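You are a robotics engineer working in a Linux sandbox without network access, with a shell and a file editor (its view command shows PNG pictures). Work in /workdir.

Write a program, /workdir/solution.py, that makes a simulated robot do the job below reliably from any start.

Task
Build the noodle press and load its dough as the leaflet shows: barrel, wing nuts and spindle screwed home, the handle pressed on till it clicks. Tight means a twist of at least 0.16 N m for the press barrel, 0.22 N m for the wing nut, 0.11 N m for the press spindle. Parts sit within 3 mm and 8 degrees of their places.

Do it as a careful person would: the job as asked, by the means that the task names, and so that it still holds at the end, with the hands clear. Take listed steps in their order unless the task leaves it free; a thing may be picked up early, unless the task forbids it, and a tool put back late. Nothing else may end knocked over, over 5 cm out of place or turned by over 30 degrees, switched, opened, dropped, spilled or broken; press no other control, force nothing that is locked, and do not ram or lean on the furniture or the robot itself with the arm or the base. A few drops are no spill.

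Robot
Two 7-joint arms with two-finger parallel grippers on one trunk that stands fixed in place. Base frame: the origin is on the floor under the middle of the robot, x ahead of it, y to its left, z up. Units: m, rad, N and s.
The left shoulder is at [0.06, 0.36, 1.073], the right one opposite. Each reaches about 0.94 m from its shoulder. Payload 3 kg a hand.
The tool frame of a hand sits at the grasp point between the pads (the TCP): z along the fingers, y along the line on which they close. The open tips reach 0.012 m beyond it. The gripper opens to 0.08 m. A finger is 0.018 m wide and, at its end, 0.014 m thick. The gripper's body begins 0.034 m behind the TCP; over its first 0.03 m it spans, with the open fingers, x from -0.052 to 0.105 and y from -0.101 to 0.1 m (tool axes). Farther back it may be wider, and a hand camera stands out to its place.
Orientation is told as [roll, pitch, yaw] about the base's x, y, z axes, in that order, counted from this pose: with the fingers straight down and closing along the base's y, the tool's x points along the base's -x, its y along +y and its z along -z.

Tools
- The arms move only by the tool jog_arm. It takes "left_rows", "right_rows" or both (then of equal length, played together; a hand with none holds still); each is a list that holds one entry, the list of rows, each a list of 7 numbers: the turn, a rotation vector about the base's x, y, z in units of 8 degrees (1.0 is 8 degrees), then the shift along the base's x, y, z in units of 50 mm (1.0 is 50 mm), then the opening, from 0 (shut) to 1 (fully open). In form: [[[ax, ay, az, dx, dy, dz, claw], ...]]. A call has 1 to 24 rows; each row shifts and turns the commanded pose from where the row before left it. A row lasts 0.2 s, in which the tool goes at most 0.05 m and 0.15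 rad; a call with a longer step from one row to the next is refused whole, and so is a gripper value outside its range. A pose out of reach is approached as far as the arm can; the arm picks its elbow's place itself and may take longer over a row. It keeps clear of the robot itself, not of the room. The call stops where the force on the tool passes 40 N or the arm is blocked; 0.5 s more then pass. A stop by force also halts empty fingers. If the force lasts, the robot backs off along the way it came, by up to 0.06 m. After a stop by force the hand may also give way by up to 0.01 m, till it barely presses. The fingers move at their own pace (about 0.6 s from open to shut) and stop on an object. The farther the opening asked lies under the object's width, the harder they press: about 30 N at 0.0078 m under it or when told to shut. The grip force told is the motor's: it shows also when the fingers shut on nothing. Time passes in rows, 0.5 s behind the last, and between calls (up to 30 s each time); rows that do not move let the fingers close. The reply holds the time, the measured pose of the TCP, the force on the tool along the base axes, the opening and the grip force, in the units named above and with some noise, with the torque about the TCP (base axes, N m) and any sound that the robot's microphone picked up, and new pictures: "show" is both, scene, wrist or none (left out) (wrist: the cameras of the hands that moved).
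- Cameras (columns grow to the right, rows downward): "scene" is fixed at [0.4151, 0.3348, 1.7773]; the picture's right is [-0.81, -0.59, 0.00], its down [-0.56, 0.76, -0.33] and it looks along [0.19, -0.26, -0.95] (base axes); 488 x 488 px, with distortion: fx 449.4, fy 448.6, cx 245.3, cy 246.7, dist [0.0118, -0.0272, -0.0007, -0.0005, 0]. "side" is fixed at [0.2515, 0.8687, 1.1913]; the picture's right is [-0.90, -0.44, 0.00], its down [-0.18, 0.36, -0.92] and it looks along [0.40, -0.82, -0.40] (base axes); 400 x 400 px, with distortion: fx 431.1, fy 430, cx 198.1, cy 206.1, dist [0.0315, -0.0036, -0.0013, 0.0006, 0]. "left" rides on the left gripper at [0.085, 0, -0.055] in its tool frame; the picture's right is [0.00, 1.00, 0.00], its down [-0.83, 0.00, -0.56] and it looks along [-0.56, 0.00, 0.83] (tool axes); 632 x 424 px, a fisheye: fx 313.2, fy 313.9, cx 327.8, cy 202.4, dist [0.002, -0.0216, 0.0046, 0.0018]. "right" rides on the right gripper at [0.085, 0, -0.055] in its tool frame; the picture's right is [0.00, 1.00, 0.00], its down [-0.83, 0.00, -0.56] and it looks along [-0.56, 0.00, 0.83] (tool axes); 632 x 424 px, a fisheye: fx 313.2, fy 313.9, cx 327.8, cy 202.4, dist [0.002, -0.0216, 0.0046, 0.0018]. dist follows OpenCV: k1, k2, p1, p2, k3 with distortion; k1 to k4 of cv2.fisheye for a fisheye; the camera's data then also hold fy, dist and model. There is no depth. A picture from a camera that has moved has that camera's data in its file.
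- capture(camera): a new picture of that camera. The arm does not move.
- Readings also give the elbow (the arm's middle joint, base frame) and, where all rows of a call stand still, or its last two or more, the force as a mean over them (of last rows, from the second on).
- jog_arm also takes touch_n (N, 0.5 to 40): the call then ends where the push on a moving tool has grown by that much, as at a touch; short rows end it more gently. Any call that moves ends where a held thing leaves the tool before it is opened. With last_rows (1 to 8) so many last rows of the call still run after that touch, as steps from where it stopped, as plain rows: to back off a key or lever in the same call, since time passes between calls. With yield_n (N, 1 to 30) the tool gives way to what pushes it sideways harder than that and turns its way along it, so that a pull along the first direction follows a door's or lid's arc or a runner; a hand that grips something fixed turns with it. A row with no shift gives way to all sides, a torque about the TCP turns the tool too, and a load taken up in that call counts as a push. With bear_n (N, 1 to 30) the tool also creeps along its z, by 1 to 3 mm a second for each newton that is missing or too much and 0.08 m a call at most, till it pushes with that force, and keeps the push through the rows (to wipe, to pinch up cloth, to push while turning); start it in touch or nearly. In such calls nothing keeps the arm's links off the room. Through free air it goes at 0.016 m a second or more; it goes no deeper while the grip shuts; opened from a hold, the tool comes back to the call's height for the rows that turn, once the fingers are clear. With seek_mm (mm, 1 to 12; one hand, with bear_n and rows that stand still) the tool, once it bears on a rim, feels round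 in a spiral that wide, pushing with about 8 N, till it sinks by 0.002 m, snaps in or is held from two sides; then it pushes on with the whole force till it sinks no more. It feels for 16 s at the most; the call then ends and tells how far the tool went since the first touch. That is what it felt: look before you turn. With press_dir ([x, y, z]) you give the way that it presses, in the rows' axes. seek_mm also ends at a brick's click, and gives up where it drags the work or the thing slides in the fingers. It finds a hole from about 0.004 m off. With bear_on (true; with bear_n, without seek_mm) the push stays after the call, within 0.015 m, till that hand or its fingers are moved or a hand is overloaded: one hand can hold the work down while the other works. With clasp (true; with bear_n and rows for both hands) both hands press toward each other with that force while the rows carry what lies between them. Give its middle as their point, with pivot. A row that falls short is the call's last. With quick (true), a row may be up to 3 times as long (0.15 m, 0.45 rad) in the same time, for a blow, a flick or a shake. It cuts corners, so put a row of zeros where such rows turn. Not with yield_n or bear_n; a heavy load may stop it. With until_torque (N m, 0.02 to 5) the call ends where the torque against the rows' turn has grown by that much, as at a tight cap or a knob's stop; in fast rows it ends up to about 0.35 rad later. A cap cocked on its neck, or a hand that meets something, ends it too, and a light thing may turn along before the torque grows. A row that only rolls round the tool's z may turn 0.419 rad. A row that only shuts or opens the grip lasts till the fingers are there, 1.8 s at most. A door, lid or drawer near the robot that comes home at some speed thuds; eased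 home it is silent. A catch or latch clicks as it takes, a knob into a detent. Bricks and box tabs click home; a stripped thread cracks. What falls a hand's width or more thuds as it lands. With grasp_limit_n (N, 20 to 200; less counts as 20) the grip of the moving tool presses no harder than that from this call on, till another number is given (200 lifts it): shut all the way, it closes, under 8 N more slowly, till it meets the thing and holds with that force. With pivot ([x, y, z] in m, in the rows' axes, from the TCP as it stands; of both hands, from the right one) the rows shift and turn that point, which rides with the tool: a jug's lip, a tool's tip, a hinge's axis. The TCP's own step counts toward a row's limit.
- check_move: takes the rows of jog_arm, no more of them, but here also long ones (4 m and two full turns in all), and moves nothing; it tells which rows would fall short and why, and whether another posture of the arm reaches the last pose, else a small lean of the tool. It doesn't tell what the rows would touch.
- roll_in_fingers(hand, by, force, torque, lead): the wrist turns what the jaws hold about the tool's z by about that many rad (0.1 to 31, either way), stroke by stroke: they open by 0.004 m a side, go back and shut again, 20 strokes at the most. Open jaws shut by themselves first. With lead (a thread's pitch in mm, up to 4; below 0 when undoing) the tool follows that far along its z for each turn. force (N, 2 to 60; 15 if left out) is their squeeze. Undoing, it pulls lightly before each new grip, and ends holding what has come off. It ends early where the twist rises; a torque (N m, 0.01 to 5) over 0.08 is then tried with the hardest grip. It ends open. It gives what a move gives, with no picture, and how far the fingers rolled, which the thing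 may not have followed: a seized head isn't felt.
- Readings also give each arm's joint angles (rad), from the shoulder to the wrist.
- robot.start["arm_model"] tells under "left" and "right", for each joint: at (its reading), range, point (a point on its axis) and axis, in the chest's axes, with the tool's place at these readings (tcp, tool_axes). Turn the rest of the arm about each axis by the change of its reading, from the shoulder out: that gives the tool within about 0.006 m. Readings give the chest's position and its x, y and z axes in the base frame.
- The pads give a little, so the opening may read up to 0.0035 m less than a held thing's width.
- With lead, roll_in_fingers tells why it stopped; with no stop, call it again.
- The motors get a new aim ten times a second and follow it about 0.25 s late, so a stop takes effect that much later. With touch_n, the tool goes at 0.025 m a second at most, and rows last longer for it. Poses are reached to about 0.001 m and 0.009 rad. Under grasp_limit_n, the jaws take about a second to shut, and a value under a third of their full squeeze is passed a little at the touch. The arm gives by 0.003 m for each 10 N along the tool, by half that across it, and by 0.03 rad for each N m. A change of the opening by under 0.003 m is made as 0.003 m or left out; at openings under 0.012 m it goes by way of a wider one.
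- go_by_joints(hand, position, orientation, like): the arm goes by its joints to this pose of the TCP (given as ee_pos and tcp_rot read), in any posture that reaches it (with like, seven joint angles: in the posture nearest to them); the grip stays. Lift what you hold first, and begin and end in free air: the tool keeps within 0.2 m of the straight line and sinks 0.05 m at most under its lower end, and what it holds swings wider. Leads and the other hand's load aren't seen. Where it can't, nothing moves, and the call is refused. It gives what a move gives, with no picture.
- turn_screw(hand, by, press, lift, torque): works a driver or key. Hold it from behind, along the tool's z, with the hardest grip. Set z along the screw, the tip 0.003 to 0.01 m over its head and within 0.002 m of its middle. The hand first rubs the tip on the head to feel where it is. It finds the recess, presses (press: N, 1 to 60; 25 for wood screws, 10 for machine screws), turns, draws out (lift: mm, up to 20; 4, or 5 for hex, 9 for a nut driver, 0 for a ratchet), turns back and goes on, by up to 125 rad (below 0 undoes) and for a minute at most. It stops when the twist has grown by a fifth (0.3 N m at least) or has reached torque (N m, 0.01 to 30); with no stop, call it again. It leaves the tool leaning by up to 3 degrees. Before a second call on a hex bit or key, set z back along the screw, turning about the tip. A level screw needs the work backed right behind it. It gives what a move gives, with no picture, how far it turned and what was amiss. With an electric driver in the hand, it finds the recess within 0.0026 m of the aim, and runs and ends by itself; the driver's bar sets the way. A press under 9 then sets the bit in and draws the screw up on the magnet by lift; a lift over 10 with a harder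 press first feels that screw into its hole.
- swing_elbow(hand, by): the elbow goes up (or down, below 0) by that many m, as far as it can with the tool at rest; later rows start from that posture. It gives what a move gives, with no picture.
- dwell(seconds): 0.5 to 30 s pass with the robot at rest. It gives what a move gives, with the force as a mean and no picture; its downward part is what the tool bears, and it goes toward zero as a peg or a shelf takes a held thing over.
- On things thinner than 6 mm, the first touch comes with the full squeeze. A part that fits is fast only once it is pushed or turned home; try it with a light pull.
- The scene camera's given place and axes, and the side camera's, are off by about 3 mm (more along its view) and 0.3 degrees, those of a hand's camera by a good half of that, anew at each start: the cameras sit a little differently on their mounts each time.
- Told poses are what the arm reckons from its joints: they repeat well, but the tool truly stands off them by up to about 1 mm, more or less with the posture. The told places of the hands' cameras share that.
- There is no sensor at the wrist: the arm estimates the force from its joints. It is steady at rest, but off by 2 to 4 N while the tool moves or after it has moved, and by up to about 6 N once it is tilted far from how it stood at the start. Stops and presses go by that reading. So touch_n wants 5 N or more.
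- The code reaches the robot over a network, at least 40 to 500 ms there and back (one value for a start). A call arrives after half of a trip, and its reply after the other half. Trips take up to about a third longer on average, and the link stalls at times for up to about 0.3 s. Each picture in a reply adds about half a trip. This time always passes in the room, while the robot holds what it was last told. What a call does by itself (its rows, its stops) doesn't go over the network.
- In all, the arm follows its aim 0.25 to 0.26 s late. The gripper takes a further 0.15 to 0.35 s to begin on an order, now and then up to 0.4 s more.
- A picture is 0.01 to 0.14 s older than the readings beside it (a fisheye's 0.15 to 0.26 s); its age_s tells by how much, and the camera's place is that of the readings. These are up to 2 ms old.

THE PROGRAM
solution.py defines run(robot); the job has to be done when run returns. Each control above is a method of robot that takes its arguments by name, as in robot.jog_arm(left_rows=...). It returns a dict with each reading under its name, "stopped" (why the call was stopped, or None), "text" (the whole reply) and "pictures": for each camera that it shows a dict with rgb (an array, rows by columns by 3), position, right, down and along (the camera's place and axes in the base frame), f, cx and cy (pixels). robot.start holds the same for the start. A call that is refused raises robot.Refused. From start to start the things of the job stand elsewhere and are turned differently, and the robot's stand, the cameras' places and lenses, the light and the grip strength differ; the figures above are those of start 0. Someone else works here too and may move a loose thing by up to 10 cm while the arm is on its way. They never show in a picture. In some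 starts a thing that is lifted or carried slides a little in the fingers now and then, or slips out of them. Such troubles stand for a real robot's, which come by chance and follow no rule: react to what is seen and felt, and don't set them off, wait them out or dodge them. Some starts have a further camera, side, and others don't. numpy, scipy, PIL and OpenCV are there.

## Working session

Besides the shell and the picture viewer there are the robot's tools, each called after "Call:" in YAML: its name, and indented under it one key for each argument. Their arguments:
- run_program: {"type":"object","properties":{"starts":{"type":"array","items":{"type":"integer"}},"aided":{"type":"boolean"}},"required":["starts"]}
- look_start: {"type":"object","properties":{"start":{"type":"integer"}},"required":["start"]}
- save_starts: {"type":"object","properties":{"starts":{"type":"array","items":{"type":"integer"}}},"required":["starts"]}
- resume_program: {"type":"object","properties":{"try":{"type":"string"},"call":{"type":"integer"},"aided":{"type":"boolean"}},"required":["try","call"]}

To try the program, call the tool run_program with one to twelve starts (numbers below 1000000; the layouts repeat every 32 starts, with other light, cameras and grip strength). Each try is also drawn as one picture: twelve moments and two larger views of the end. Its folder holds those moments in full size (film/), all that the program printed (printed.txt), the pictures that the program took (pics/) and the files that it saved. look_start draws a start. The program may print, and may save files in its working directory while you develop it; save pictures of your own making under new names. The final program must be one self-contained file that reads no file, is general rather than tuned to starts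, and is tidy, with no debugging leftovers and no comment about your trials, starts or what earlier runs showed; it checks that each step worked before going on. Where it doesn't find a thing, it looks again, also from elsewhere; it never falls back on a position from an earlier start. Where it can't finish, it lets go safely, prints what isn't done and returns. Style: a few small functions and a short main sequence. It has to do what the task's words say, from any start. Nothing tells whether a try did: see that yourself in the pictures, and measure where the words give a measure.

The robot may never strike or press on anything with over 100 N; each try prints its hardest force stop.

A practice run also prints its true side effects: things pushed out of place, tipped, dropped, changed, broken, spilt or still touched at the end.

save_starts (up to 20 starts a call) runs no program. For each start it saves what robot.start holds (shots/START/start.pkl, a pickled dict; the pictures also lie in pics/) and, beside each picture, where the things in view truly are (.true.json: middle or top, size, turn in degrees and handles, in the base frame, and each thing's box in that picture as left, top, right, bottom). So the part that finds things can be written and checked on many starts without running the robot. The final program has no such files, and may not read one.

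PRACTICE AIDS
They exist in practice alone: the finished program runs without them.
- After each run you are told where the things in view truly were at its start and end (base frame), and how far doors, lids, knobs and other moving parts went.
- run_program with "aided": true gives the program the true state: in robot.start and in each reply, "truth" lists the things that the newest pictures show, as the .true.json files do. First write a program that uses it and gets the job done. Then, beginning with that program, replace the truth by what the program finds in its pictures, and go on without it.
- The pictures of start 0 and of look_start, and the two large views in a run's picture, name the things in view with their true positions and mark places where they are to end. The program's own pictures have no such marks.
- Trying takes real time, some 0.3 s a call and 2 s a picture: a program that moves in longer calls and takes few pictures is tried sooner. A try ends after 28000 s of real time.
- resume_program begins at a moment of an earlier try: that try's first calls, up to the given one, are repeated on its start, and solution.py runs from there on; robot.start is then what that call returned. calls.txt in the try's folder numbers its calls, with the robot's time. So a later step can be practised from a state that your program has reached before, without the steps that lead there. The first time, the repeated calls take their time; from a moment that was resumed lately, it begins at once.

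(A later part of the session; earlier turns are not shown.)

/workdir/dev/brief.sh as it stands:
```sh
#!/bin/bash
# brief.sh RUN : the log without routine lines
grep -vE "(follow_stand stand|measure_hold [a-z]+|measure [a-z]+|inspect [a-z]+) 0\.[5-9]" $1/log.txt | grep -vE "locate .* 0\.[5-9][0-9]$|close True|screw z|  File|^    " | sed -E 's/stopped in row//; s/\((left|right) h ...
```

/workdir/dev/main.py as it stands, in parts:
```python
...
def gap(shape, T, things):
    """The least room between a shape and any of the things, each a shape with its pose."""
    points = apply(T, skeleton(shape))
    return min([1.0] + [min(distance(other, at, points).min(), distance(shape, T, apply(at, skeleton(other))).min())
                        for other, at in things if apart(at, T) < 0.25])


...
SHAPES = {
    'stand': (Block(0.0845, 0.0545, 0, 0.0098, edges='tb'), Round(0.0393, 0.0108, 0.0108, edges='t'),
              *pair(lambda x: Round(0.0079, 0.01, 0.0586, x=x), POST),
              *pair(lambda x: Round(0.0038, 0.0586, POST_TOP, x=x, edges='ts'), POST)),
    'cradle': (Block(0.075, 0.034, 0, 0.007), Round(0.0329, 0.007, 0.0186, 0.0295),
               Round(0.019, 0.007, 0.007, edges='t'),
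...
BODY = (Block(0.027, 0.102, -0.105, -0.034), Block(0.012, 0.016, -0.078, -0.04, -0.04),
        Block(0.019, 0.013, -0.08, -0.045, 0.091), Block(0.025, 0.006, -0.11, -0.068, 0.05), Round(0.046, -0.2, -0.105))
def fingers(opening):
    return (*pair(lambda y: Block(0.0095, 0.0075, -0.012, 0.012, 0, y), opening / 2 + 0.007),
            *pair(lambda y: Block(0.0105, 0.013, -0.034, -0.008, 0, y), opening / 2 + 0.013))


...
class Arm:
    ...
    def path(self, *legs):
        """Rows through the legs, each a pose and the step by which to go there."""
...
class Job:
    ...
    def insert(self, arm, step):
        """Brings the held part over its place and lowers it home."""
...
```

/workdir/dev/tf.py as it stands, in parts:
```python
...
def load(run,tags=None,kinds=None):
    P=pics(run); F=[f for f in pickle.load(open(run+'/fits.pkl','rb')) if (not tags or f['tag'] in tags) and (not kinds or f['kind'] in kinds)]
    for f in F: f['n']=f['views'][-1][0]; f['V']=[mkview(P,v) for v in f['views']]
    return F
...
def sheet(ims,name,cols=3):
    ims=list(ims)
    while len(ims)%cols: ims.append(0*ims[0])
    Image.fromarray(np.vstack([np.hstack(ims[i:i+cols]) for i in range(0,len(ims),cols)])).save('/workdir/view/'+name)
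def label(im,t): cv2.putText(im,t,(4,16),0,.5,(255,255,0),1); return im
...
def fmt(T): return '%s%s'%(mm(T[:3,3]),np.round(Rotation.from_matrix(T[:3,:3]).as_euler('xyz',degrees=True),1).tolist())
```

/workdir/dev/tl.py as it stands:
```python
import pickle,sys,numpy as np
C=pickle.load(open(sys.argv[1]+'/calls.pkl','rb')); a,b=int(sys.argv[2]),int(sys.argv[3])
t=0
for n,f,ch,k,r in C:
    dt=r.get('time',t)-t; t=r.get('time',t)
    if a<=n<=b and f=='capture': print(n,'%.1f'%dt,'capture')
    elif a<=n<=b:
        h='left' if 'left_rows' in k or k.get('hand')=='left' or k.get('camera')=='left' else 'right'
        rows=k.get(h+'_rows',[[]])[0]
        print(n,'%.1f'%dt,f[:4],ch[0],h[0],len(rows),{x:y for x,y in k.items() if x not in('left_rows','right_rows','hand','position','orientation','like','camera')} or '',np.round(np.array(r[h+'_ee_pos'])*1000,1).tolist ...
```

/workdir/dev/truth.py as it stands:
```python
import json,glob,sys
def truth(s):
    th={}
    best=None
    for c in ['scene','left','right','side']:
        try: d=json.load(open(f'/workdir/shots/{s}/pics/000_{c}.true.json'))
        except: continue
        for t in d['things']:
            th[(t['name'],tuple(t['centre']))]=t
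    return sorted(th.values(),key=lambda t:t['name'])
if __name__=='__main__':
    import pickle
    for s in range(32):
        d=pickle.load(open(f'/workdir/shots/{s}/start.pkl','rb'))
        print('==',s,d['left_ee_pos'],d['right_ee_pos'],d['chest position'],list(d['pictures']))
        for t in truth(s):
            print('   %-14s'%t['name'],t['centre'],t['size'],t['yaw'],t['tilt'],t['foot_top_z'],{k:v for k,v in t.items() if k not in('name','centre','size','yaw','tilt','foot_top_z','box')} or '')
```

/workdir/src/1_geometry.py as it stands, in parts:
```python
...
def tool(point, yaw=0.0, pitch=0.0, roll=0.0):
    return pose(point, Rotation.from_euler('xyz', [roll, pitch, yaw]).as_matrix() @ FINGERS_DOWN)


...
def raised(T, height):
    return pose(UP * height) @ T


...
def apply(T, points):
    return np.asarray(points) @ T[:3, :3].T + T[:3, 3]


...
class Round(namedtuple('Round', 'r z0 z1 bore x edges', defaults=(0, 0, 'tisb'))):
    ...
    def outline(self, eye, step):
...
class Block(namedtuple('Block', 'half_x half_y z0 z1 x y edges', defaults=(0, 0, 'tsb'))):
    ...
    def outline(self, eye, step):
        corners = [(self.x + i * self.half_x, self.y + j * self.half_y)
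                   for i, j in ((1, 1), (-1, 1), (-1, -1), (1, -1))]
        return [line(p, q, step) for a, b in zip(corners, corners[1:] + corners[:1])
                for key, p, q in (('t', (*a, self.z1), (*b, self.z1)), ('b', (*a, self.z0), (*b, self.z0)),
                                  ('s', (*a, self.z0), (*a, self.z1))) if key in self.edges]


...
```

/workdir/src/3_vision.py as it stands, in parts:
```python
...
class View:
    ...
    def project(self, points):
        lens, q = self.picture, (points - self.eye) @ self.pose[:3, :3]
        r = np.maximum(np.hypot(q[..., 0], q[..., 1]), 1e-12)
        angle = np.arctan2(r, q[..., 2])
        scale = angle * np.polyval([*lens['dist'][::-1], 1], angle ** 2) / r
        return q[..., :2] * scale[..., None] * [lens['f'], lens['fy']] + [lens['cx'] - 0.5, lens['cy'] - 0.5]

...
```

```bash
cd /workdir; bash dev/brief.sh runs/029_start58 170; echo ======; bash dev/brief.sh runs/029_start36 170
```

```text
#24 47s survey doug[496,-192,744] nut[586,-115,744] barr[624,283,744] pist[496,-285,744] nut[586,-279,744] disc[526,259,753] bowl[636,417,744] crad[532,387,752] doug[499,
#24 47s carry_stand [640.5,58.7,740.0][0.0,0.0,69.6]
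#30 80s carry_stand stand 0.60 d [1.1,0.7,0.0][0.0,0.0,-0.1]
#53 122s calibrate right mount [0.0,0.7,1.2,-2.2,-2.1,-1.3] stand [640.6,58.3,740.0][0.0,0.0,70.0]
#62 136s calibrate left mount [-0.8,0.6,0.6,2.0,3.0,1.8] stand [639.9,59.0,740.0][0.0,0.0,70.1]
#62 136s do bowl on its ring
#73 155s follow_stand stand 0.45 d [-0.4,0.4,0.0][0.0,0.0,-0.1]
#77 162s lower True [0.3,-0.5,11.8][0.3,-0.2,-134.9] F [-2.0,-2.1,5.0]
#79 166s do cradle over the posts
#96 201s lower True [-0.0,-0.3,60.4][-0.3,-0.1,-0.0] F [1.8,-2.3,0.7]
#98 204s do disc in the cradle
#103 213s pick left [527.7,258.4,765.2] F [-0.6,0.0,1.5] Tz 0.04 w 0.0655 g 0.0  11 : TOUCH 
#109 223s measure cradle 0.46 d [0.4,-0.3,0.0][0.0,0.0,-0.0]
#112 228s lower left [641.0,58.8,831.4] F [-1.5,-1.8,1.7] Tz 0.0 w 0.051 g 38.0  6 : TOUCH 
#112 228s lower True [0.7,0.3,80.2][0.1,0.4,-105.1] F [-1.5,-1.8,1.7]
#114 230s do barrel screwed in
#127 252s lower left [640.2,60.5,874.9] F [-0.6,-1.6,-0.5] Tz 0.0 w 0.055 g 37.6  6 : TOUCH 
#127 252s lower True [0.5,0.4,78.3][0.0,0.1,-122.0] F [-0.6,-1.6,-0.5]
#149 312s screw left [638.3,58.6,869.7] F [-0.7,0.6,0.8] Tz -0.33 w 0.0548 g 36.8  4 : TQ 
#150 313s screw left [638.4,58.7,869.6] F [-0.6,0.4,1.4] Tz -0.09 w 0.0548 g 36.6  4 : TQ 
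#152 315s do first lump of dough
#166 341s lower True [-1.1,-0.5,122.6][0.4,-0.1,-54.7] F [0.6,1.1,-0.3]
#168 343s do second lump of dough
#174 354s grip right [499.8,-117.0,765.4] F [0.7,-1.2,0.7] Tz -0.09 w 0.0389 g 1.3  6 : the held thing left the tool 
#181 366s lower True [-0.9,-0.2,122.5][-0.2,0.2,-65.0] F [-0.5,-1.2,0.8]
#183 369s do piston on the dough
#196 394s lower True [0.0,-0.4,118.9][0.2,0.2,-45.2] F [-0.1,-0.8,1.2]
#198 396s do first spacer
#212 424s lower True [-60.3,-0.3,67.6][-0.3,-0.1,-59.9] F [-0.3,-0.9,1.8]
#214 427s do second spacer
#216 429s locate spacer [694.1,-110.5,744.0][0.0,0.0,0.0] 0.44
#229 457s lower True [60.1,0.1,67.4][0.1,0.3,-55.2] F [-0.4,1.1,2.5]
#231 460s do bridge over the posts
#241 481s measure_hold bridge 0.43 d [-0.2,-0.4,-0.3][0.0,0.0,-2.3]
#246 489s lower left [639.0,58.1,949.0] F [-1.8,1.0,0.9] Tz -0.03 w 0.0252 g 37.8  5 : TOUCH 
#247 494s lower left [637.8,55.6,939.3] F [0.4,0.1,1.6] Tz -0.26 w 0.0252 g 38.5  row 4 : it sank and bears again,or is held from two sides 
#248 495s lower left [637.7,55.6,939.3] F [0.2,0.5,2.1] Tz -0.07 w 0.0252 g 37.9  4 : TOUCH 
#249 501s lower left [640.3,55.9,933.3] F [-2.5,-0.1,1.6] Tz -0.27 w 0.0252 g 38.1  row 4 : it sank and bears again,or is held from two sides 
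#250 502s lower left [640.3,56.1,932.7] F [-2.4,0.2,0.5] Tz -0.22 w 0.0252 g 37.8  4 : TOUCH 
#250 502s lower False [1.0,-1.7,168.1][-0.8,-6.4,-0.4] F [-2.4,0.2,0.5]
#253 505s measure_hold bridge 0.48 d [0.7,-0.5,-1.9][0.0,0.0,0.0]
#255 512s lower True [0.2,-0.2,158.9][0.0,0.0,0.1] F [-1.7,-2.1,3.6]
#257 515s do first wing nut screwed on
#271 540s lower right [620.4,2.0,932.5] F [0.4,0.0,-0.7] Tz -0.1 w 0.0147 g 38.4  8 : TOUCH 
#271 540s lower True [-59.7,0.5,175.5][-0.0,-0.1,94.5] F [0.4,0.0,-0.7]
#298 651s screw right [620.2,2.1,924.8] F [-1.0,-0.7,-0.5] Tz -0.17 w 0.0149 g 37.8  11 : TQ 
#299 652s screw right [620.2,2.3,924.8] F [-1.8,-0.1,0.8] Tz -0.11 w 0.0149 g 37.6  4 : TQ 
#301 654s do second wing nut screwed on
#317 681s lower True [59.8,-0.3,176.4][-0.0,-0.2,-91.5] F [0.5,-3.9,6.5]
#344 793s screw right [659.0,116.2,924.6] F [-2.3,-1.4,-0.1] Tz -0.27 w 0.0147 g 37.8  7 : TQ 
#345 796s screw right [659.2,116.8,924.5] F [1.8,0.4,0.8] Tz -0.25 w 0.0149 g 38.1  8 : TQ 
#346 798s screw right [659.2,116.9,924.5] F [0.7,1.9,1.0] Tz -0.05 w 0.0149 g 38.5  4 : TQ 
#348 801s do spindle screwed in
#352 807s locate spindle [615.0,-204.7,744.0][0.0,0.0,0.0] 0.48
#364 828s lower right [638.7,58.6,961.7] F [-0.1,-0.2,0.7] Tz -0.23 w 0.0267 g 38.3  12 : TOUCH 
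#364 828s lower True [-1.5,0.1,160.1][0.2,0.2,99.4] F [-0.1,-0.2,0.7]
#382 908s screw right [639.7,58.7,954.8] F [1.6,-1.2,-0.8] Tz -0.16 w 0.0262 g 38.0  9 : TQ 
#383 913s screw right [639.6,58.6,954.5] F [0.5,-0.2,0.1] Tz -0.33 w 0.0265 g 37.5  19 : TQ 
#384 914s screw right [639.5,59.1,954.5] F [-0.1,0.6,0.1] Tz -0.35 w 0.0262 g 38.1  3 : TQ 
#386 918s do handle pressed on
#395 934s measure spindle 0.00 d [0.0,-0.0,0.0][0.0,0.0,0.0]
#400 941s lower right [639.6,60.3,977.4] F [-0.1,0.4,-1.2] Tz -0.34 w 0.0233 g 37.8  6 : TOUCH 
#401 944s lower right [639.7,59.6,967.5] F [-1.5,-0.3,1.7] Tz -0.35 w 0.0231 g 38.3 row 4 : it sank and bears again,or is held from two sides 
#402 946s lower right [639.7,59.6,967.5] F [-1.2,0.1,0.9] Tz -0.38 w 0.0231 g 38.2  2 : TOUCH 
#402 946s lower True [-1.7,0.8,214.7][-0.5,0.4,179.9] F [-1.2,0.1,0.9]
#403 949s press_on right [640.1,59.7,967.2] F [-5.9,-3.7,15.3] Tz -0.36 w 0.0231 g 37.9 None 
#404 952s press_on right [639.8,59.9,963.8] F [-7.5,-5.9,23.7] Tz -0.39 w 0.0233 g 38.3 None snap
#408 959s END
======
#12 14s survey doug[651,-218,744] nut[741,-216,744] doug[651,-292,744] stan[800,-42,740] barr[758,191,744] disc[661,161,753] hand[844,-355,744] crad[626,83,748] spin[765,
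#19 49s put_down cradle
#22 60s put_down left [650.1,449.5,763.3] F [-1.0,1.2,0.0] Tz -0.02 w 0.0657 g 32.6  16 : TOUCH 
#35 77s survey stan[800,-42,740] crad[650,453,741] doug[651,-217,744] nut[740,-215,744] barr[759,192,744] doug[651,-292,744] disc[662,161,753] bowl[760,327,744] brid[880,
#35 77s carry_stand [730.4,-41.9,740.0][0.0,0.0,92.0]
#41 103s carry_stand stand 0.60 d [3.2,0.8,0.0][0.0,0.0,-0.2]
#64 150s calibrate right mount [0.9,-0.2,-1.6,0.1,1.5,-0.2] stand [730.8,-43.7,740.0][0.0,0.0,91.1]
#73 166s calibrate left mount [-1.0,1.2,4.5,0.0,-1.0,0.6] stand [731.5,-44.5,740.0][0.0,0.0,91.2]
#73 166s do bowl on its ring
#86 192s lower True [-0.2,-0.4,10.5][0.2,-0.2,-135.1] F [-0.7,0.2,0.9]
#88 196s do cradle over the posts
#97 216s measure_hold cradle 0.49 d [-0.9,-0.4,0.2][-0.0,0.0,0.1]
#104 234s lower True [0.1,-0.9,60.1][0.3,0.0,-180.0] F [0.9,0.0,1.6]
#106 237s do disc in the cradle
#111 248s pick left [663.8,159.8,765.1] F [-1.6,1.8,1.9] Tz 0.09 w 0.0657 g 0.1  11 : TOUCH 
#119 263s lower True [0.2,-0.2,79.5][0.0,0.0,-109.8] F [-0.2,1.5,2.6]
#121 266s do barrel screwed in
#132 285s measure_hold barrel 0.48 d [0.5,-0.3,-0.2][-0.0,0.0,0.0]
#134 289s lower left [731.4,-44.7,874.0] F [0.6,0.5,-2.0] Tz 0.01 w 0.0566 g 32.6  5 : TOUCH 
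#134 289s lower True [0.3,-0.4,76.5][0.2,-0.1,-116.6] F [0.6,0.5,-2.0]
#154 347s screw left [730.5,-43.5,870.2] F [1.2,-0.1,0.6] Tz -0.14 w 0.0566 g 32.7  20 : TQ 
#156 352s screw left [730.4,-43.2,869.9] F [-1.4,0.3,0.6] Tz 0.0 w 0.0559 g 33.0  3 : TQ 
#158 355s do first lump of dough
#172 384s lower True [-0.3,-0.6,123.2][0.2,-0.1,-80.2] F [-1.2,0.9,1.7]
#174 387s do second lump of dough
#178 393s !! locate the dough is not where it was seen
#194 417s survey stan[730,-43,740] doug[694,-209,744] nut[740,-214,744] nut[740,-379,744] hand[844,-354,744] spin[765,-305,744] pist[650,-384,744] spac[845,-265,744] spac
#194 417s do second lump of dough
#207 455s lower True [0.1,-0.7,123.4][-0.3,-0.0,4.8] F [-1.5,0.2,2.9]
#209 458s do piston on the dough
#223 486s lower True [0.3,0.4,119.6][0.0,0.1,-55.0] F [-0.4,1.3,1.3]
#225 489s do first spacer
#239 519s lower True [-60.1,0.4,67.1][-0.2,0.3,-89.8] F [0.2,0.2,3.2]
#241 521s do second spacer
#255 551s lower True [59.8,-0.3,67.4][0.1,0.0,-75.2] F [-1.1,-0.3,4.2]
#257 554s do bridge over the posts
#274 591s lower True [-0.7,-0.3,157.8][0.1,0.1,-0.1] F [-0.5,0.6,4.3]
#276 594s do first wing nut screwed on
#292 625s lower right [732.1,-104.3,932.2] F [-1.1,1.7,3.0] Tz 0.17 w 0.0156 g 32.3  8 : TOUCH 
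#292 625s lower True [-59.4,0.5,175.0][-0.0,0.1,-121.3] F [-1.1,1.7,3.0]
#319 737s screw right [731.6,-104.9,925.4] F [-3.3,0.1,1.5] Tz 0.13 w 0.0152 g 33.1  13 : TQ 
#320 738s screw right [731.7,-104.9,925.3] F [-2.9,-0.2,1.2] Tz 0.18 w 0.0152 g 32.6  4 : TQ 
#322 740s do second wing nut screwed on
#338 767s lower right [730.2,15.2,932.9] F [-0.9,0.6,2.6] Tz 0.1 w 0.016 g 33.0  8 : TOUCH 
#338 767s lower True [60.2,-0.1,175.3][0.4,0.1,-123.4] F [-0.9,0.6,2.6]
#369 884s screw right [730.6,16.1,925.3] F [0.7,0.4,0.8] Tz 0.21 w 0.0152 g 32.8  16 : TQ 
#370 886s screw right [730.6,16.0,925.3] F [-0.6,0.4,0.8] Tz 0.13 w 0.0156 g 32.8  4 : TQ 
#372 889s do spindle screwed in
#383 910s measure bridge 0.49 d [0.3,0.1,0.0][0.0,0.0,0.0]
#385 916s lower right [730.9,-44.6,961.6] F [-4.2,-1.1,2.7] Tz 0.09 w 0.0266 g 32.9  12 : TOUCH 
#385 916s lower True [-0.2,2.1,159.1][0.0,0.0,78.9] F [-4.2,-1.1,2.7]
#403 1001s screw right [731.3,-46.2,951.7] F [-0.7,0.9,1.2] Tz 0.01 w 0.0266 g 33.2  22 : TQ 
#404 1002s screw right [731.1,-45.9,951.7] F [0.0,1.3,0.8] Tz 0.03 w 0.0266 g 32.8  4 : TQ 
#406 1004s do handle pressed on
#415 1022s measure spindle 0.00 d [0.0,0.0,0.0][0.0,0.0,0.0]
#419 1029s lower right [731.1,-44.0,968.4] F [-0.6,-3.7,2.9] Tz 0.12 w 0.0232 g 32.8  11 : TOUCH 
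#419 1029s lower True [-1.7,-0.2,214.7][-0.1,0.0,-0.2] F [-0.6,-3.7,2.9]
#420 1032s press_on right [730.9,-44.6,967.1] F [-5.6,-7.6,15.9] Tz 0.16 w 0.0232 g 33.3 None snap
#424 1040s END
```

```bash
cd /workdir; ls runs/029_start58; cat runs/029_start58/printed.txt; python3 dev/tl.py runs/029_start58 364 405 | cut -c1-200
```

```text
calls.pkl
calls.txt
film
film.png
fits.pkl
log.txt
pics
printed.txt
solution.py
The press is built and loaded.
364 3.1 jog_ lower r 12 {'touch_n': 6} [638.7, 58.6, 961.7] [0.3, 0.6, -165.3] w0.0267 g38.3 Fz 0.7 Tz -0.23 STOP
365 4.6 jog_ screw r 18 {'until_torque': 0.55} [640.0, 57.8, 960.5] [0.3, 0.5, -65.8] w0.0267 g38.2 Fz 0.0 Tz -0.22 
366 5.1 jog_ regrip r 15  [639.4, 58.9, 960.7] [0.3, 0.7, -165.4] w0.0265 g37.7 Fz -0.5 Tz -0.36 
367 4.6 jog_ screw r 18 {'until_torque': 0.55} [639.6, 58.5, 959.7] [0.2, 0.5, -65.3] w0.0265 g38.2 Fz 1.0 Tz -0.26 
368 4.6 jog_ regrip r 15  [639.4, 58.8, 959.3] [0.3, 0.6, -165.4] w0.0267 g38.2 Fz 0.7 Tz -0.17 
369 4.2 jog_ screw r 18 {'until_torque': 0.55} [639.5, 58.8, 957.9] [0.2, 0.6, -65.2] w0.0267 g37.9 Fz -2.8 Tz -0.15 
370 4.6 jog_ regrip r 15  [639.5, 58.9, 958.1] [0.3, 0.6, -165.3] w0.0267 g38.1 Fz -1.1 Tz -0.05 
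371 4.2 jog_ screw r 18 {'until_torque': 0.55} [639.3, 58.7, 957.2] [0.2, 0.5, -65.6] w0.0267 g38.3 Fz 0.9 Tz -0.25 
372 4.7 jog_ regrip r 15  [639.5, 58.8, 956.4] [0.1, 0.5, -165.3] w0.0267 g37.8 Fz -0.9 Tz -0.28 
373 4.6 jog_ screw r 18 {'until_torque': 0.55} [639.8, 58.7, 955.3] [0.0, 0.5, -65.3] w0.0267 g38.3 Fz -2.1 Tz -0.33 
374 4.8 jog_ regrip r 15  [639.7, 58.9, 955.1] [0.3, 0.6, -165.2] w0.0267 g38.2 Fz 1.0 Tz -0.3 
375 5.0 jog_ screw r 18 {'until_torque': 0.55} [639.5, 58.6, 954.3] [0.3, 0.6, -65.4] w0.0267 g38.0 Fz -1.8 Tz -0.15 
376 4.6 jog_ regrip r 15  [639.3, 58.7, 954.2] [0.3, 0.5, -165.3] w0.0267 g38.3 Fz -0.5 Tz -0.17 
377 4.2 jog_ screw r 18 {'until_torque': 0.55} [639.7, 58.3, 952.9] [0.2, 0.5, -65.5] w0.0267 g37.8 Fz 1.6 Tz -0.15 
378 4.6 jog_ regrip r 15  [639.5, 58.6, 952.4] [0.0, 0.6, -165.1] w0.0267 g38.0 Fz -1.1 Tz -0.25 
379 4.6 jog_ screw r 16 {'until_torque': 0.55} [639.5, 58.6, 951.6] [0.0, 0.4, -39.6] w0.0267 g37.7 Fz -0.3 Tz -0.23 
380 2.9 jog_ screw r 8 {'until_torque': 0.27} [639.5, 58.6, 951.5] [0.0, 0.4, -64.9] w0.0267 g37.9 Fz -1.9 Tz -0.37 
381 4.6 jog_ regrip r 15  [639.7, 58.8, 954.9] [0.3, 0.6, -165.8] w0.0262 g38.2 Fz -0.5 Tz -0.34 
382 3.0 jog_ screw r 24 {'until_torque': 0.27} [639.7, 58.7, 954.8] [0.3, 0.7, 171.2] w0.0262 g38.0 Fz -0.8 Tz -0.16 STOP
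383 5.5 jog_ screw r 24 {'until_torque': 0.27} [639.6, 58.6, 954.5] [0.2, 0.8, 105.5] w0.0265 g37.5 Fz 0.1 Tz -0.33 STOP
384 1.2 jog_ screw r 24 {'until_torque': 0.27} [639.5, 59.1, 954.5] [0.1, 0.7, 104.0] w0.0262 g38.1 Fz 0.1 Tz -0.35 STOP
385 3.1 jog_ rise r 7  [638.8, 59.3, 1038.7] [0.1, 0.8, 104.1] w0.0403 g0.1 Fz -0.7 Tz -0.19 
386 0.0 capture
387 2.1 go_b travel r 0  [692.5, -255.3, 1040.7] [0.2, -0.2, 93.9] w0.0403 g0.1 Fz -0.2 Tz -0.12 
388 0.0 capture
389 3.4 jog_ descend r 12  [694.0, -254.0, 799.4] [0.0, 0.2, 89.8] w0.0374 g0.1 Fz 0.0 Tz -0.1 
390 0.0 capture
391 3.6 jog_ pick r 11 {'touch_n': 6} [694.7, -254.3, 758.9] [0.0, 0.2, 89.8] w0.0374 g0.1 Fz -1.7 Tz -0.22 
392 1.4 jog_ grip r 2  [694.5, -254.4, 758.6] [-0.4, 0.0, 89.8] w0.0233 g37.6 Fz -1.7 Tz -0.18 
393 3.8 jog_ rise r 16  [694.1, -254.5, 1041.6] [-0.5, -0.1, 89.8] w0.0233 g37.7 Fz -2.4 Tz -0.27 
394 2.6 go_b travel r 0  [639.0, 56.6, 1040.6] [-0.3, 0.0, 70.8] w0.0233 g38.1 Fz -1.5 Tz -0.27 
395 0.0 capture
396 2.6 jog_ descend r 5  [639.7, 60.8, 995.2] [-0.5, 0.0, 70.2] w0.0233 g37.8 Fz -0.6 Tz -0.04 
397 0.0 capture
398 1.4 jog_ settle r 3  [640.2, 59.8, 983.3] [-0.4, 0.0, 70.2] w0.0233 g37.7 Fz -0.9 Tz -0.28 
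399 1.0 jog_ settle r 2  [640.2, 60.0, 983.6] [-0.5, 0.0, 70.2] w0.0233 g38.3 Fz -1.0 Tz -0.28 
400 1.9 jog_ lower r 10 {'touch_n': 6} [639.6, 60.3, 977.4] [-0.5, 0.0, 70.2] w0.0233 g37.8 Fz -1.2 Tz -0.34 STOP
401 2.7 jog_ lower r 4 {'bear_n': 8, 'seek_mm': 3, 'press_dir': [0, 0, -1]} [639.7, 59.6, 967.5] [0.1, -0.4, 70.3] w0.0231 g38.3 Fz 1.7 Tz -0.35 STOP
402 1.5 jog_ lower r 2 {'touch_n': 6} [639.7, 59.6, 967.5] [0.1, -0.4, 70.2] w0.0231 g38.2 Fz 0.9 Tz -0.38 STOP
403 3.0 jog_ press_on r 12 {'bear_n': 16} [640.1, 59.7, 967.2] [0.0, -0.7, 70.2] w0.0231 g37.9 Fz 15.3 Tz -0.36 
404 3.0 jog_ press_on r 12 {'bear_n': 24} [639.8, 59.9, 963.8] [0.0, -0.8, 70.2] w0.0233 g38.3 Fz 23.7 Tz -0.39 
405 2.4 jog_ rise r 7  [639.9, 59.7, 1031.1] [0.3, -0.5, 70.2] w0.0384 g0.1 Fz -0.5 Tz -0.2 
```

```bash
cd /workdir; cat dev/mock.py; cat dev/tl.py; cat dev/tf.py; nproc; free -g
```

```text
"""Kinematic mock: catches Python errors on the main path and on retry paths."""
import sys,pickle,os,time
sys.path.insert(0,'/workdir/dev')
import main as M
from main import *
import tfind
s=int(sys.argv[1]); FAIL=sys.argv[2:]; V=os.environ.get('V')
class Rob:
    class Refused(Exception): pass
    def __init__(r):
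        r.start=pickle.load(open('/workdir/shots/0/start.pkl','rb')); r.st={k:v for k,v in r.start.items() if k!='pictures'}; r.t=0; r.n=0; r.job=None; r.turned=0
    def T(r,h): return tool(r.st[h+'_ee_pos'],*r.st[h+'_tcp_rot'][::-1])
    def put(r,h,T): r.st[h+'_ee_pos']=T[:3,3].tolist(); r.st[h+'_tcp_rot']=tool_angles(T).tolist()
    def rep(r,**k): r.n+=1; r.t+=.3; return {**r.st,'time':r.t,'stopped':None,**k}
    def jog_arm(r,**k):
        stop=None; heard=None
        for a in r.job.arms:
            h=a.name
            if h+'_rows' not in k: continue
            rows=k[h+'_rows'][0]; assert 1<=len(rows)<=24,len(rows); T=r.T(h)
            for row in rows:
                sp,sh=np.array(row[:3])*8*DEG,np.array(row[3:6])*.05
                pure=norm(sh)==0 and norm(np.cross(unit(sp),T[:3,2]))<.08
                assert norm(sh)<=.05 and norm(sp)<=(.419 if pure else .15),(row,T); assert 0<=row[6]<=1
                if 'until_torque' in k:
                    kind=a.part.kind
                    if r.turned+norm(sp)>THREADS[kind].turns*2*np.pi+.3: stop='torque'; break
                    r.turned+=norm(sp)
                T=pose(T[:3,3]+sh,turn(sp)@T[:3,:3]); r.t+=max(.2,norm(sh)/.025*('touch_n' in k))
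            r.put(h,T); o=rows[-1][6]*.08
            w=GRIPS[a.part.kind].width if a.part else .007
            r.st[h+'_gripper_width']=max(o,w); r.st[h+'_grip_force']=30. if o<=w else 0.
            if not a.part: r.turned=0 if len(k)==1 and r.job.arms[0].part is None and r.job.arms[1].part is None else r.turned
            if 'bear_n' in k: heard='snap'
        r.t+=.5
        return r.rep(stopped=stop,heard=heard)
    def go_by_joints(r,hand,position,orientation,like):
        a=[a for a in r.job.arms if a.name==hand][0]; T=tool(position,*orientation[::-1]); assert a.stretch(T)<.716,(a.stretch(T),position); assert -3.65<like[-1]<2.08,like
        r.put(hand,T); r.t+=2.5; return r.rep()
    def capture(r,camera):
        p=dict(r.start['pictures'][camera]); T=r.T(camera); p['position']=apply(T,[.085,0,-.055]); A=T[:3,:3]
        p['right'],p['down'],p['along']=A@[0,1,0],A@[-.83,0,-.56],A@[-.56,0,.83]; r.t+=.3
        return r.rep(pictures={camera:p})
rob=Rob()
init=M.Job.__init__
def i2(self,robot): init(self,robot); rob.job=self
M.Job.__init__=i2
cnt={}
def adj(shape,views,place,slack,others=(),start=3):
    x=np.zeros(len(slack)); place(x); f=sys._getframe(); names=[]
    while f: names.append(f.f_code.co_name); f=f.f_back
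    kind=[k for k in SHAPES if SHAPES[k]==shape][0]
    for key in FAIL:
        tag,k,n=key.split(':')
        if tag in names and k==kind:
            cnt[key]=cnt.get(key,0)+1
            if cnt[key]<=int(n): return x,.05
    return x,.8
M.adjust=adj
from truth import truth
TR=truth(s); P=[]; TRAYS=[]; KIND={v:k for k,v in tfind.NAME.items()}
for t in TR:
    if t['name'] in KIND: P.append((KIND[t['name']],upright(t['centre'],t['yaw']*DEG)@nudge([0,0,0,t['tilt']*DEG*(t['tilt']>15),0,0])@pose((0,0,-t['size'][2]/2))))
    else: TRAYS.append(((Block(t['size'][0]/2,t['size'][1]/2,0,.01),),upright([*t['centre'][:2],.74],t['yaw']*DEG)))
D=dict(P); F=upright(D['barrel'][:3,3]*[1,1,0]+[0,0,.74],heading(D['barrel'])); q=apply(inv(F),[D[k][:3,3] for k in('bowl','barrel','disc')]); lo,hi=q.min(0)-.06,q.max(0)+.06
TRAYS.append(((Block(*(hi-lo)[:2]/2,0,.01,*(hi+lo)[:2]/2),),F))
class Tab:
    def __init__(s,*a): s.things=[(p.shape[:1],p.pose,p) for p in rob.job.parts if p.kind in PLATES+('stand',)]
    def room(s,lifted=()):
        th=TRAYS+[(a,b) for a,b,p in s.things if p not in lifted]
        return lambda pts: min(min(distance(sh,T,np.c_[pts[:,:2],pts[:,0]*0+T[2,3]+.003]).min() for sh,T in th),pts[:,0].min()-.33)
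M.Table=Tab
M.refine_turned=lambda kind,T,views,others=():M.refine(kind,T,views,others)
def rec(kinds,plans,known,keen):
    out=[]; kinds=list(kinds); job=rob.job
    for k,T in P:
        if k in kinds:
            kinds.remove(k); out.append(Part(k,job.stand.pose if k=='stand' and job.stand else getattr(job,'last',{}).get(k,T) if k in PLATES else T))
    return out
sv=M.Job.survey
def s2(self,w=True,with_stand=None):
    self.last={p.kind:p.pose for p in self.parts}; sv(self,w if with_stand is None else with_stand)
M.Job.survey=s2
M.recognise=rec
do=M.Job.do
def d2(self,step):
    t,c=rob.t,time.process_time(); rob.turned=0; do(self,step); V and print('%s %.0f+%.1f'%(step.kind,rob.t-t,time.process_time()-c),end=' | ')
M.Job.do=d2
M.run(rob); print(s,rob.n,'calls','%.0f s'%rob.t,np.round((rob.job.stand.pose-D['stand'])[:2,3],2))
import pickle,sys,numpy as np
C=pickle.load(open(sys.argv[1]+'/calls.pkl','rb')); a,b=int(sys.argv[2]),int(sys.argv[3])
t=0
for n,f,ch,k,r in C:
    dt=r.get('time',t)-t; t=r.get('time',t)
    if a<=n<=b and f=='capture': print(n,'%.1f'%dt,'capture')
    elif a<=n<=b:
        h='left' if 'left_rows' in k or k.get('hand')=='left' or k.get('camera')=='left' else 'right'
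        rows=k.get(h+'_rows',[[]])[0]
        print(n,'%.1f'%dt,f[:4],ch[0],h[0],len(rows),{x:y for x,y in k.items() if x not in('left_rows','right_rows','hand','position','orientation','like','camera')} or '',np.round(np.array(r[h+'_ee_pos'])*1000,1).tolist(),np.round(np.degrees(r[h+'_tcp_rot']),1).tolist(),'w%.4f g%.1f'%(r[h+'_gripper_width'],r[h+'_grip_force']),'Fz',r[h+'_force'][2],'Tz',r[h+'_wrist_torque'][2],'STOP' if r['stopped'] else '')
"""Reloads the fits of a run: load(run) -> list of dicts with View objects."""
import sys,pickle,glob,json
sys.path.insert(0,'/workdir/dev')
from main import *
import main as M
from PIL import Image
def pics(run):
    out={}
    for f in glob.glob(run+'/pics/*.json'):
        if 'true' in f: continue
        d=json.load(open(f)); out[tuple(np.round(d['position'],4))+tuple(np.round(d['along'],4))]=f[:-5]+'.png'
    return out
def mkview(P,v):
    n,pic,hand,T=v; pic=dict(pic)
    f=P[tuple(np.round(pic['position'],4))+tuple(np.round(pic['along'],4))]
    pic['rgb']=np.array(Image.open(f).convert('RGB')); V=View(pic,hand,np.zeros(6)); V.pose=T; V.eye=T[:3,3]; V.file=f
    return V
def load(run,tags=None,kinds=None):
    P=pics(run); F=[f for f in pickle.load(open(run+'/fits.pkl','rb')) if (not tags or f['tag'] in tags) and (not kinds or f['kind'] in kinds)]
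    for f in F: f['n']=f['views'][-1][0]; f['V']=[mkview(P,v) for v in f['views']]
    return F
def crop(V,items,centre,r,size=420,others=()):
    c=V.project(np.array(centre,float)); half=r*313/norm(centre-V.eye); k=size/2/half
    A=np.array([[k,0,size/2-k*c[0]],[0,k,size/2-k*c[1]]])
    im=cv2.warpAffine(V.picture['rgb'],A,(size,size),flags=cv2.INTER_CUBIC)
    for (shape,T),col in zip(items,[(255,0,0),(0,255,0),(0,255,255),(255,0,255)]):
        for p in V.project(apply(T,V.outline(shape,T,others)[:,:3])): cv2.circle(im,tuple(np.round(A@[*p,1]).astype(int).tolist()),1,col,-1)
    return im
def sheet(ims,name,cols=3):
    ims=list(ims)
    while len(ims)%cols: ims.append(0*ims[0])
    Image.fromarray(np.vstack([np.hstack(ims[i:i+cols]) for i in range(0,len(ims),cols)])).save('/workdir/view/'+name)
def label(im,t): cv2.putText(im,t,(4,16),0,.5,(255,255,0),1); return im
def mm(v): return np.round(np.asarray(v)*1000,1).tolist()
def fmt(T): return '%s%s'%(mm(T[:3,3]),np.round(Rotation.from_matrix(T[:3,:3]).as_euler('xyz',degrees=True),1).tolist())
2
               total        used        free      shared  buff/cache   available
Mem:               3           0           3           0           0           3
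Swap:              0           0           0
```

```bash
cd /workdir; python3 - <<'E'
import pickle,numpy as np
C=pickle.load(open('runs/029_start58/calls.pkl','rb'))
for n,f,ch,k,r in C:
    if n in (378,379,380,381,382,383,384):
        rows=np.array(k['right_rows'][0]); print(n,np.round(rows[:,:6].sum(0)*[8,8,8,50,50,50],2),np.round(rows[:,6],2)[[0,1,-3,-2,-1]],r['right_joint angles'],r['right_force'],r['right_wrist_torque'],r['stopped'])
E
cat runs/029_start58/calls.txt | sed -n 378,386p | cut -c1-300
```

```text
378 [ 0.0000e+00  0.0000e+00  2.6001e+02 -2.0000e-02 -3.0000e-02  0.0000e+00] [0.48 0.48 0.48 0.48 0.  ] [0.555, 0.627, 0.091, 1.475, -0.068, 1.033, -2.738] [1.2, -0.7, -1.1] [0.13, 0.02, -0.25] None
379 [   0.      0.   -234.37    0.      0.     -0.4 ] [0. 0. 0. 0. 0.] [1.065, 0.721, -0.586, 1.445, 0.429, 1.105, 1.089] [-0.5, 0.2, -0.3] [-0.01, -0.07, -0.23] None
380 [  0.     0.   -25.54   0.     0.     0.  ] [0. 0. 0. 0. 0.] [1.107, 0.738, -0.646, 1.447, 0.476, 1.114, 1.508] [-0.1, -2.1, -1.9] [0.32, -0.02, -0.37] None
381 [ 0.0000e+00  0.0000e+00  2.5938e+02 -1.2000e-01 -6.0000e-02  0.0000e+00] [0.48 0.48 0.48 0.48 0.  ] [0.553, 0.627, 0.096, 1.47, -0.075, 1.042, -2.721] [-0.7, -1.5, -0.5] [0.33, -0.11, -0.34] None
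382 [  0.     0.   -92.     0.     0.    -1.26] [0. 0. 0. 0. 0.] [0.597, 0.627, 0.04, 1.464, -0.042, 1.047, -2.337] [1.6, -1.2, -0.8] [0.12, -0.14, -0.16] stopped in row 9 (right hand): the torque grew by the amount asked; the commanded pose is now the measured one
383 [  0.     0.   -90.86   0.     0.    -1.15] [0. 0. 0. 0. 0.] [0.721, 0.637, -0.12, 1.45, 0.068, 1.066, -1.25] [0.5, -0.2, 0.1] [0.07, -0.16, -0.33] stopped in row 19 (right hand): the torque grew by the amount asked; the commanded pose is now the measured one
384 [  0.     0.   -91.65   0.     0.    -0.83] [0. 0. 0. 0. 0.] [0.723, 0.637, -0.12, 1.45, 0.068, 1.066, -1.225] [-0.1, 0.6, 0.1] [0.21, 0.05, -0.35] stopped in row 3 (right hand): the torque grew by the amount asked; the commanded pose is now the measured one
378 892.7 s jog_arm
379 897.3 s jog_arm
380 900.2 s jog_arm
381 904.8 s jog_arm
382 907.8 s jog_arm
383 913.3 s jog_arm
384 914.5 s jog_arm
385 917.6 s jog_arm
386 917.7 s capture
```

```bash
cd /workdir; bash dev/brief.sh runs/029_start34 220 | tail -32; echo ======; bash dev/brief.sh runs/029_start53 220 | tail -28; python3 - <<'E'
import sys
sys.path.insert(0,'dev')
from truth import truth
import numpy as np
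for s in range(32):
    T={t['name']:t for t in truth(s)}
    b=[t for n,t in T.items() if 'bridge' in n][0]; c=[t for n,t in T.items() if 'cradle' in n][0]; st=[t for n,t in T.items() if 'stand' in n][0]
    f=lambda t:'%s yaw %4.0f tilt %2.0f'%(np.round(np.array(t['centre'])*1000).astype(int).tolist(),t['yaw'],t['tilt'])
    print(s,'B',f(b),'r %.3f'%np.hypot(b['centre'][0]-.06,b['centre'][1]-.36),'| C',f(c),'| S',np.round(np.array(st['centre'][:2])*1000).astype(int).tolist())
E
```

```text
#165 434s do second lump of dough
#171 447s grip right [650.9,-291.9,764.5] F [0.7,-0.9,0.8] Tz 0.15 w 0.0359 g 22.6  5 : the held thing left the tool 
#179 465s lower True [0.1,-0.7,123.5][-0.2,0.1,-70.1] F [-1.0,0.0,-0.1]
#183 471s do piston on the dough
#197 504s lower True [0.5,-0.0,119.2][0.0,-0.3,-55.0] F [2.7,0.8,-3.0]
#199 506s do first spacer
#213 539s lower True [-59.9,-0.6,67.9][-0.0,-0.1,-85.0] F [2.4,2.2,1.8]
#215 542s do second spacer
#217 546s locate spacer [343.5,-106.9,744.0][0.0,0.0,0.0] 0.30
#219 550s !! locate the spacer is not where it was seen
#247 610s survey stan[729,-36,740] nut[740,-215,744] hand[845,-355,744] spin[765,-305,744] nut[740,-380,744] spac[844,-211,744]
#247 610s do second spacer
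#249 634s locate spacer [844.9,-209.9,744.0][0.0,0.0,0.0] 0.40
#251 638s locate spacer [845.2,-210.0,744.0][0.0,0.0,0.0] 0.44
#261 665s lower True [60.1,-0.6,67.4][-0.1,0.1,-74.9] F [0.0,0.2,1.7]
#263 668s do bridge over the posts
#263 668s !! do a bridge is not to be seen
#289 721s survey stan[729,-36,740] nut[740,-215,744] spin[765,-305,744] hand[845,-354,744] nut[740,-380,744] brid[919,330,748]
#289 721s do bridge over the posts
#292 746s !! locate the bridge is not where it was seen
#316 792s survey stan[729,-36,740] nut[740,-215,744] hand[845,-354,744] spin[765,-305,744] nut[740,-380,744] brid[919,330,748]
#316 792s do bridge over the posts
#319 816s !! locate the bridge is not where it was seen
#319 816s Traceback (most recent call last):
main.Retry: the bridge is not where it was seen

During handling of the above exception,another exception occurred:

Traceback (most recent call last):
spy.Abort: retries

#319 816s END
======
#196 401s lower True [0.7,-0.3,122.8][-0.3,0.2,-89.9] F [1.1,0.5,0.1]
#198 404s do piston on the dough
#211 427s lower True [0.7,-1.1,118.8][-0.3,0.2,-69.9] F [1.4,1.2,0.1]
#213 429s do first spacer
#228 456s lower right [536.2,-5.2,896.4] F [-0.3,1.7,2.5] Tz -0.16 w 0.0168 g 42.6  13 : TOUCH 
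#228 456s lower True [-59.4,-0.9,67.9][0.1,-0.1,-85.0] F [-0.3,1.7,2.5]
#230 458s do second spacer
#245 485s lower True [60.2,0.4,67.7][0.1,0.3,-69.7] F [1.3,0.5,2.3]
#247 487s do bridge over the posts
#258 514s pick left [456.7,189.5,779.6] F [0.5,1.6,3.0] Tz 0.01 w 0.04 g 0.1  10 : TOUCH 
#259 517s !! do the bridge was missed
#285 557s survey stan[525,56,740] nut[489,-280,744] spin[514,-204,744] nut[489,-115,744] hand[594,-255,744] brid[459,203,749]
#285 557s do bridge over the posts
#296 611s pick left [456.6,189.5,779.6] F [-0.4,1.3,2.7] Tz 0.56 w 0.04 g 0.1  10 : TOUCH 
#297 614s !! do the bridge was missed
#322 649s survey stan[525,56,740] nut[489,-279,744] spin[514,-204,744] nut[489,-114,744] hand[594,-255,744] brid[459,202,748]
#322 649s do bridge over the posts
#333 695s pick left [457.1,188.6,780.7] F [0.1,3.4,2.9] Tz 0.1 w 0.04 g 0.1  10 : TOUCH 
#334 698s !! do the bridge was missed
#334 698s Traceback (most recent call last):
main.Retry: the bridge was missed

During handling of the above exception,another exception occurred:

Traceback (most recent call last):
spy.Abort: retries

#334 698s END
0 B [566, 423, 762] yaw   51 tilt 14 r 0.510 | C [582, 164, 758] yaw   25 tilt  7 | S [747, 67]
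1 B [713, 293, 762] yaw  106 tilt  0 r 0.656 | C [474, 181, 760] yaw  -44 tilt  8 | S [662, 59]
2 B [925, 333, 755] yaw  101 tilt 30 r 0.865 | C [645, 281, 762] yaw  146 tilt  0 | S [778, -28]
3 B [554, 128, 758] yaw  163 tilt 13 r 0.546 | C [512, 283, 762] yaw   63 tilt  0 | S [721, 39]
4 B [878, 157, 762] yaw   57 tilt  0 r 0.843 | C [623, 82, 759] yaw  -61 tilt  7 | S [798, -41]
5 B [488, 496, 749] yaw -176 tilt  0 r 0.449 | C [402, 374, 762] yaw  -90 tilt  0 | S [526, 63]
6 B [692, 285, 762] yaw  -91 tilt  0 r 0.636 | C [477, 267, 762] yaw  -62 tilt  0 | S [662, -15]
7 B [694, 447, 757] yaw -143 tilt  7 r 0.640 | C [387, 96, 749] yaw -166 tilt  0 | S [559, 67]
8 B [779, 396, 762] yaw  -88 tilt  0 r 0.720 | C [589, 390, 762] yaw  -88 tilt  0 | S [698, 77]
9 B [893, 419, 749] yaw   69 tilt  0 r 0.835 | C [597, 408, 762] yaw  -81 tilt  0 | S [760, 75]
10 B [775, 266, 762] yaw -106 tilt  0 r 0.721 | C [538, 475, 762] yaw  175 tilt  0 | S [669, 55]
11 B [830, 378, 762] yaw  -81 tilt  0 r 0.770 | C [612, 368, 762] yaw  -90 tilt  0 | S [774, 49]
12 B [755, 380, 762] yaw  127 tilt  0 r 0.695 | C [496, 474, 762] yaw  -97 tilt  0 | S [616, 70]
13 B [801, 447, 762] yaw   55 tilt  0 r 0.746 | C [570, 486, 762] yaw   74 tilt  0 | S [660, 71]
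14 B [747, 397, 762] yaw   98 tilt  0 r 0.688 | C [498, 416, 762] yaw   45 tilt  0 | S [682, 77]
15 B [730, 408, 762] yaw  -69 tilt  0 r 0.672 | C [484, 202, 761] yaw  -82 tilt 10 | S [611, 80]
16 B [795, 401, 762] yaw   71 tilt  0 r 0.736 | C [567, 495, 762] yaw -113 tilt  9 | S [691, 85]
17 B [612, 178, 749] yaw -174 tilt  0 r 0.581 | C [620, 376, 762] yaw  -88 tilt  0 | S [784, 67]
18 B [866, 447, 760] yaw  176 tilt  9 r 0.811 | C [592, 474, 762] yaw   66 tilt  0 | S [741, 51]
19 B [752, 272, 760] yaw   80 tilt 20 r 0.698 | C [532, 78, 749] yaw   96 tilt  0 | S [684, 60]
20 B [820, 421, 760] yaw   69 tilt 15 r 0.762 | C [582, 379, 762] yaw  -87 tilt  0 | S [681, 74]
21 B [459, 196, 755] yaw  -12 tilt 31 r 0.431 | C [412, 389, 762] yaw -124 tilt  0 | S [526, 55]
22 B [774, 454, 758] yaw  158 tilt  7 r 0.720 | C [485, 138, 749] yaw    5 tilt  0 | S [667, 61]
23 B [626, 375, 762] yaw   96 tilt  0 r 0.566 | C [393, 54, 749] yaw   50 tilt  0 | S [580, 80]
24 B [862, 444, 759] yaw  -39 tilt  9 r 0.806 | C [561, 385, 762] yaw   72 tilt  0 | S [768, 73]
25 B [846, 444, 761] yaw  160 tilt  9 r 0.790 | C [579, 370, 762] yaw  131 tilt  0 | S [774, 78]
26 B [780, 424, 755] yaw  -92 tilt 29 r 0.723 | C [533, 387, 762] yaw  -93 tilt  0 | S [651, 60]
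27 B [749, 413, 762] yaw  -88 tilt  0 r 0.691 | C [456, 430, 759] yaw   86 tilt 14 | S [675, 51]
28 B [502, 344, 762] yaw  -55 tilt  0 r 0.442 | C [494, 104, 749] yaw  161 tilt  0 | S [669, 37]
29 B [734, 435, 758] yaw   93 tilt 25 r 0.678 | C [501, 369, 762] yaw  -81 tilt  0 | S [633, 69]
30 B [917, 325, 749] yaw -120 tilt  0 r 0.858 | C [635, 283, 762] yaw  -89 tilt  0 | S [725, -11]
31 B [623, 333, 762] yaw  -99 tilt  0 r 0.564 | C [402, 443, 762] yaw  114 tilt  0 | S [570, 53]
```

```bash
cd /workdir; python3 dev/tl.py runs/029_start53 247 259 | cut -c1-200; cat > /tmp/t53.py <<'E'
import sys; sys.path.insert(0,'/workdir/dev')
from tf import *
run='runs/029_start53'
F=[f for f in pickle.load(open(run+'/fits.pkl','rb')) if f['tag']=='locate' and f['kind']=='bridge' and f['views'][-1][0]<259]
f=F[-1]; print(fmt(f['T']),f['score'],len(f['others']))
pickle.dump((f['T'],f['others']),open('/tmp/s53.pkl','wb'))
C=pickle.load(open(run+'/calls.pkl','rb')); r=[c for c in C if c[0]==258][0][4]
T=tool(r['left_ee_pos'],*r['left_tcp_rot'][::-1])
print('tool in part',fmt(inv(f['T'])@T))
for dz in (.03,.02,.01,0,-.005,-.011):
    G=raised(T,dz); print(dz,end=': ')
    for name,sh in [('B%d'%i,(b,)) for i,b in enumerate(BODY)]+[('fing',fingers(.04))]:
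        g=[(gap(sh,G,[o]),[k for k in SHAPES if SHAPES[k]==o[0]][0]) for o in f['others']+[(SHAPES['bridge'],f['T'])]]
        print(name,'%.1f %s'%(min(g)[0]*1000,min(g)[1]),end=' | ')
    print()
E
python3 /tmp/t53.py
```

```text
247 0.0 capture
248 4.1 go_b travel r 0  [419.7, -329.6, 1050.0] [0.0, -0.3, -0.2] w0.0320 g0.1 Fz 0.7 Tz -0.12 
249 2.0 go_b travel l 0  [456.7, 189.5, 998.6] [10.6, 19.8, -81.1] w0.0800 g0.0 Fz 2.6 Tz 0.19 
250 0.0 capture
251 3.5 go_b travel l 0  [456.3, 189.3, 998.7] [21.1, 10.9, -56.6] w0.0800 g0.1 Fz 1.3 Tz 0.1 
252 2.8 jog_ descend l 11  [456.9, 189.4, 808.8] [21.1, 11.1, -56.9] w0.0400 g0.1 Fz 0.7 Tz 0.11 
253 0.0 capture
254 5.3 jog_ rise l 11  [457.1, 189.2, 999.0] [21.1, 11.1, -56.9] w0.0400 g0.1 Fz 1.7 Tz 0.14 
255 1.4 go_b travel l 0  [456.5, 188.0, 998.1] [11.5, 20.4, -80.9] w0.0400 g0.1 Fz 3.2 Tz 0.33 
256 2.7 jog_ descend l 11  [456.5, 188.0, 809.0] [11.1, 20.4, -80.9] w0.0400 g0.1 Fz 2.5 Tz 0.02 
257 0.0 capture
258 5.0 jog_ pick l 11 {'touch_n': 6} [456.7, 189.5, 779.6] [11.5, 19.6, -80.5] w0.0400 g0.1 Fz 3.0 Tz 0.01 STOP
259 3.1 jog_ rise l 13  [455.8, 188.5, 998.9] [11.5, 20.1, -80.5] w0.0400 g0.1 Fz 2.1 Tz 0.07 
[459.1, 201.2, 747.6][-32.1, 0.1, 168.0] 0.7869254190293034 14
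tool in part [-0.1, -6.9, 33.4][180.0, 10.4, -69.5]
0.03: B0 13.2 spacer | B1 25.6 cradle | B2 111.5 bridge | B3 86.1 spacer | B4 27.5 spacer | fing 30.7 bridge | 
0.02: B0 10.0 spacer | B1 16.2 cradle | B2 101.8 bridge | B3 84.7 spacer | B4 26.6 spacer | fing 21.9 bridge | 
0.01: B0 9.7 spacer | B1 8.3 cradle | B2 92.0 bridge | B3 83.8 spacer | B4 26.4 spacer | fing 13.4 bridge | 
0: B0 9.7 spacer | B1 5.0 cradle | B2 82.4 bridge | B3 83.9 bridge | B4 26.3 spacer | fing 6.2 bridge | 
-0.005: B0 9.7 spacer | B1 5.0 cradle | B2 77.6 bridge | B3 79.0 bridge | B4 26.4 spacer | fing 5.3 bridge | 
-0.011: B0 9.7 spacer | B1 5.3 cradle | B2 71.9 bridge | B3 73.2 bridge | B4 26.5 spacer | fing 1.0 bridge | 
```

```bash
cd /workdir; python3 - <<'E'
import sys; sys.path.insert(0,'/workdir/dev')
from tf import *
ims=[]
for run,ns in (('runs/029_start53',(249,253,257)),('runs/029_start34',(292,))):
    F=load(run,['locate'],['bridge'])
    seen={}
    for f in F:
        seen[f['n']]=f
    for n,f in list(seen.items())[:4 if '53' in run else 2]:
        V=f['V'][-1]; im=V.picture['rgb'].copy()
        for p in V.project(apply(f['T'],V.outline(f['shape'],f['T'],())[:,:3])): cv2.circle(im,tuple(np.round(p).astype(int).tolist()),1,(255,0,0),-1)
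        ims.append(label(im,'%s %d %.2f'%(run[-2:],n,f['score'])))
sheet(ims,'b.png',2)
E
```

```text
(no output)
```

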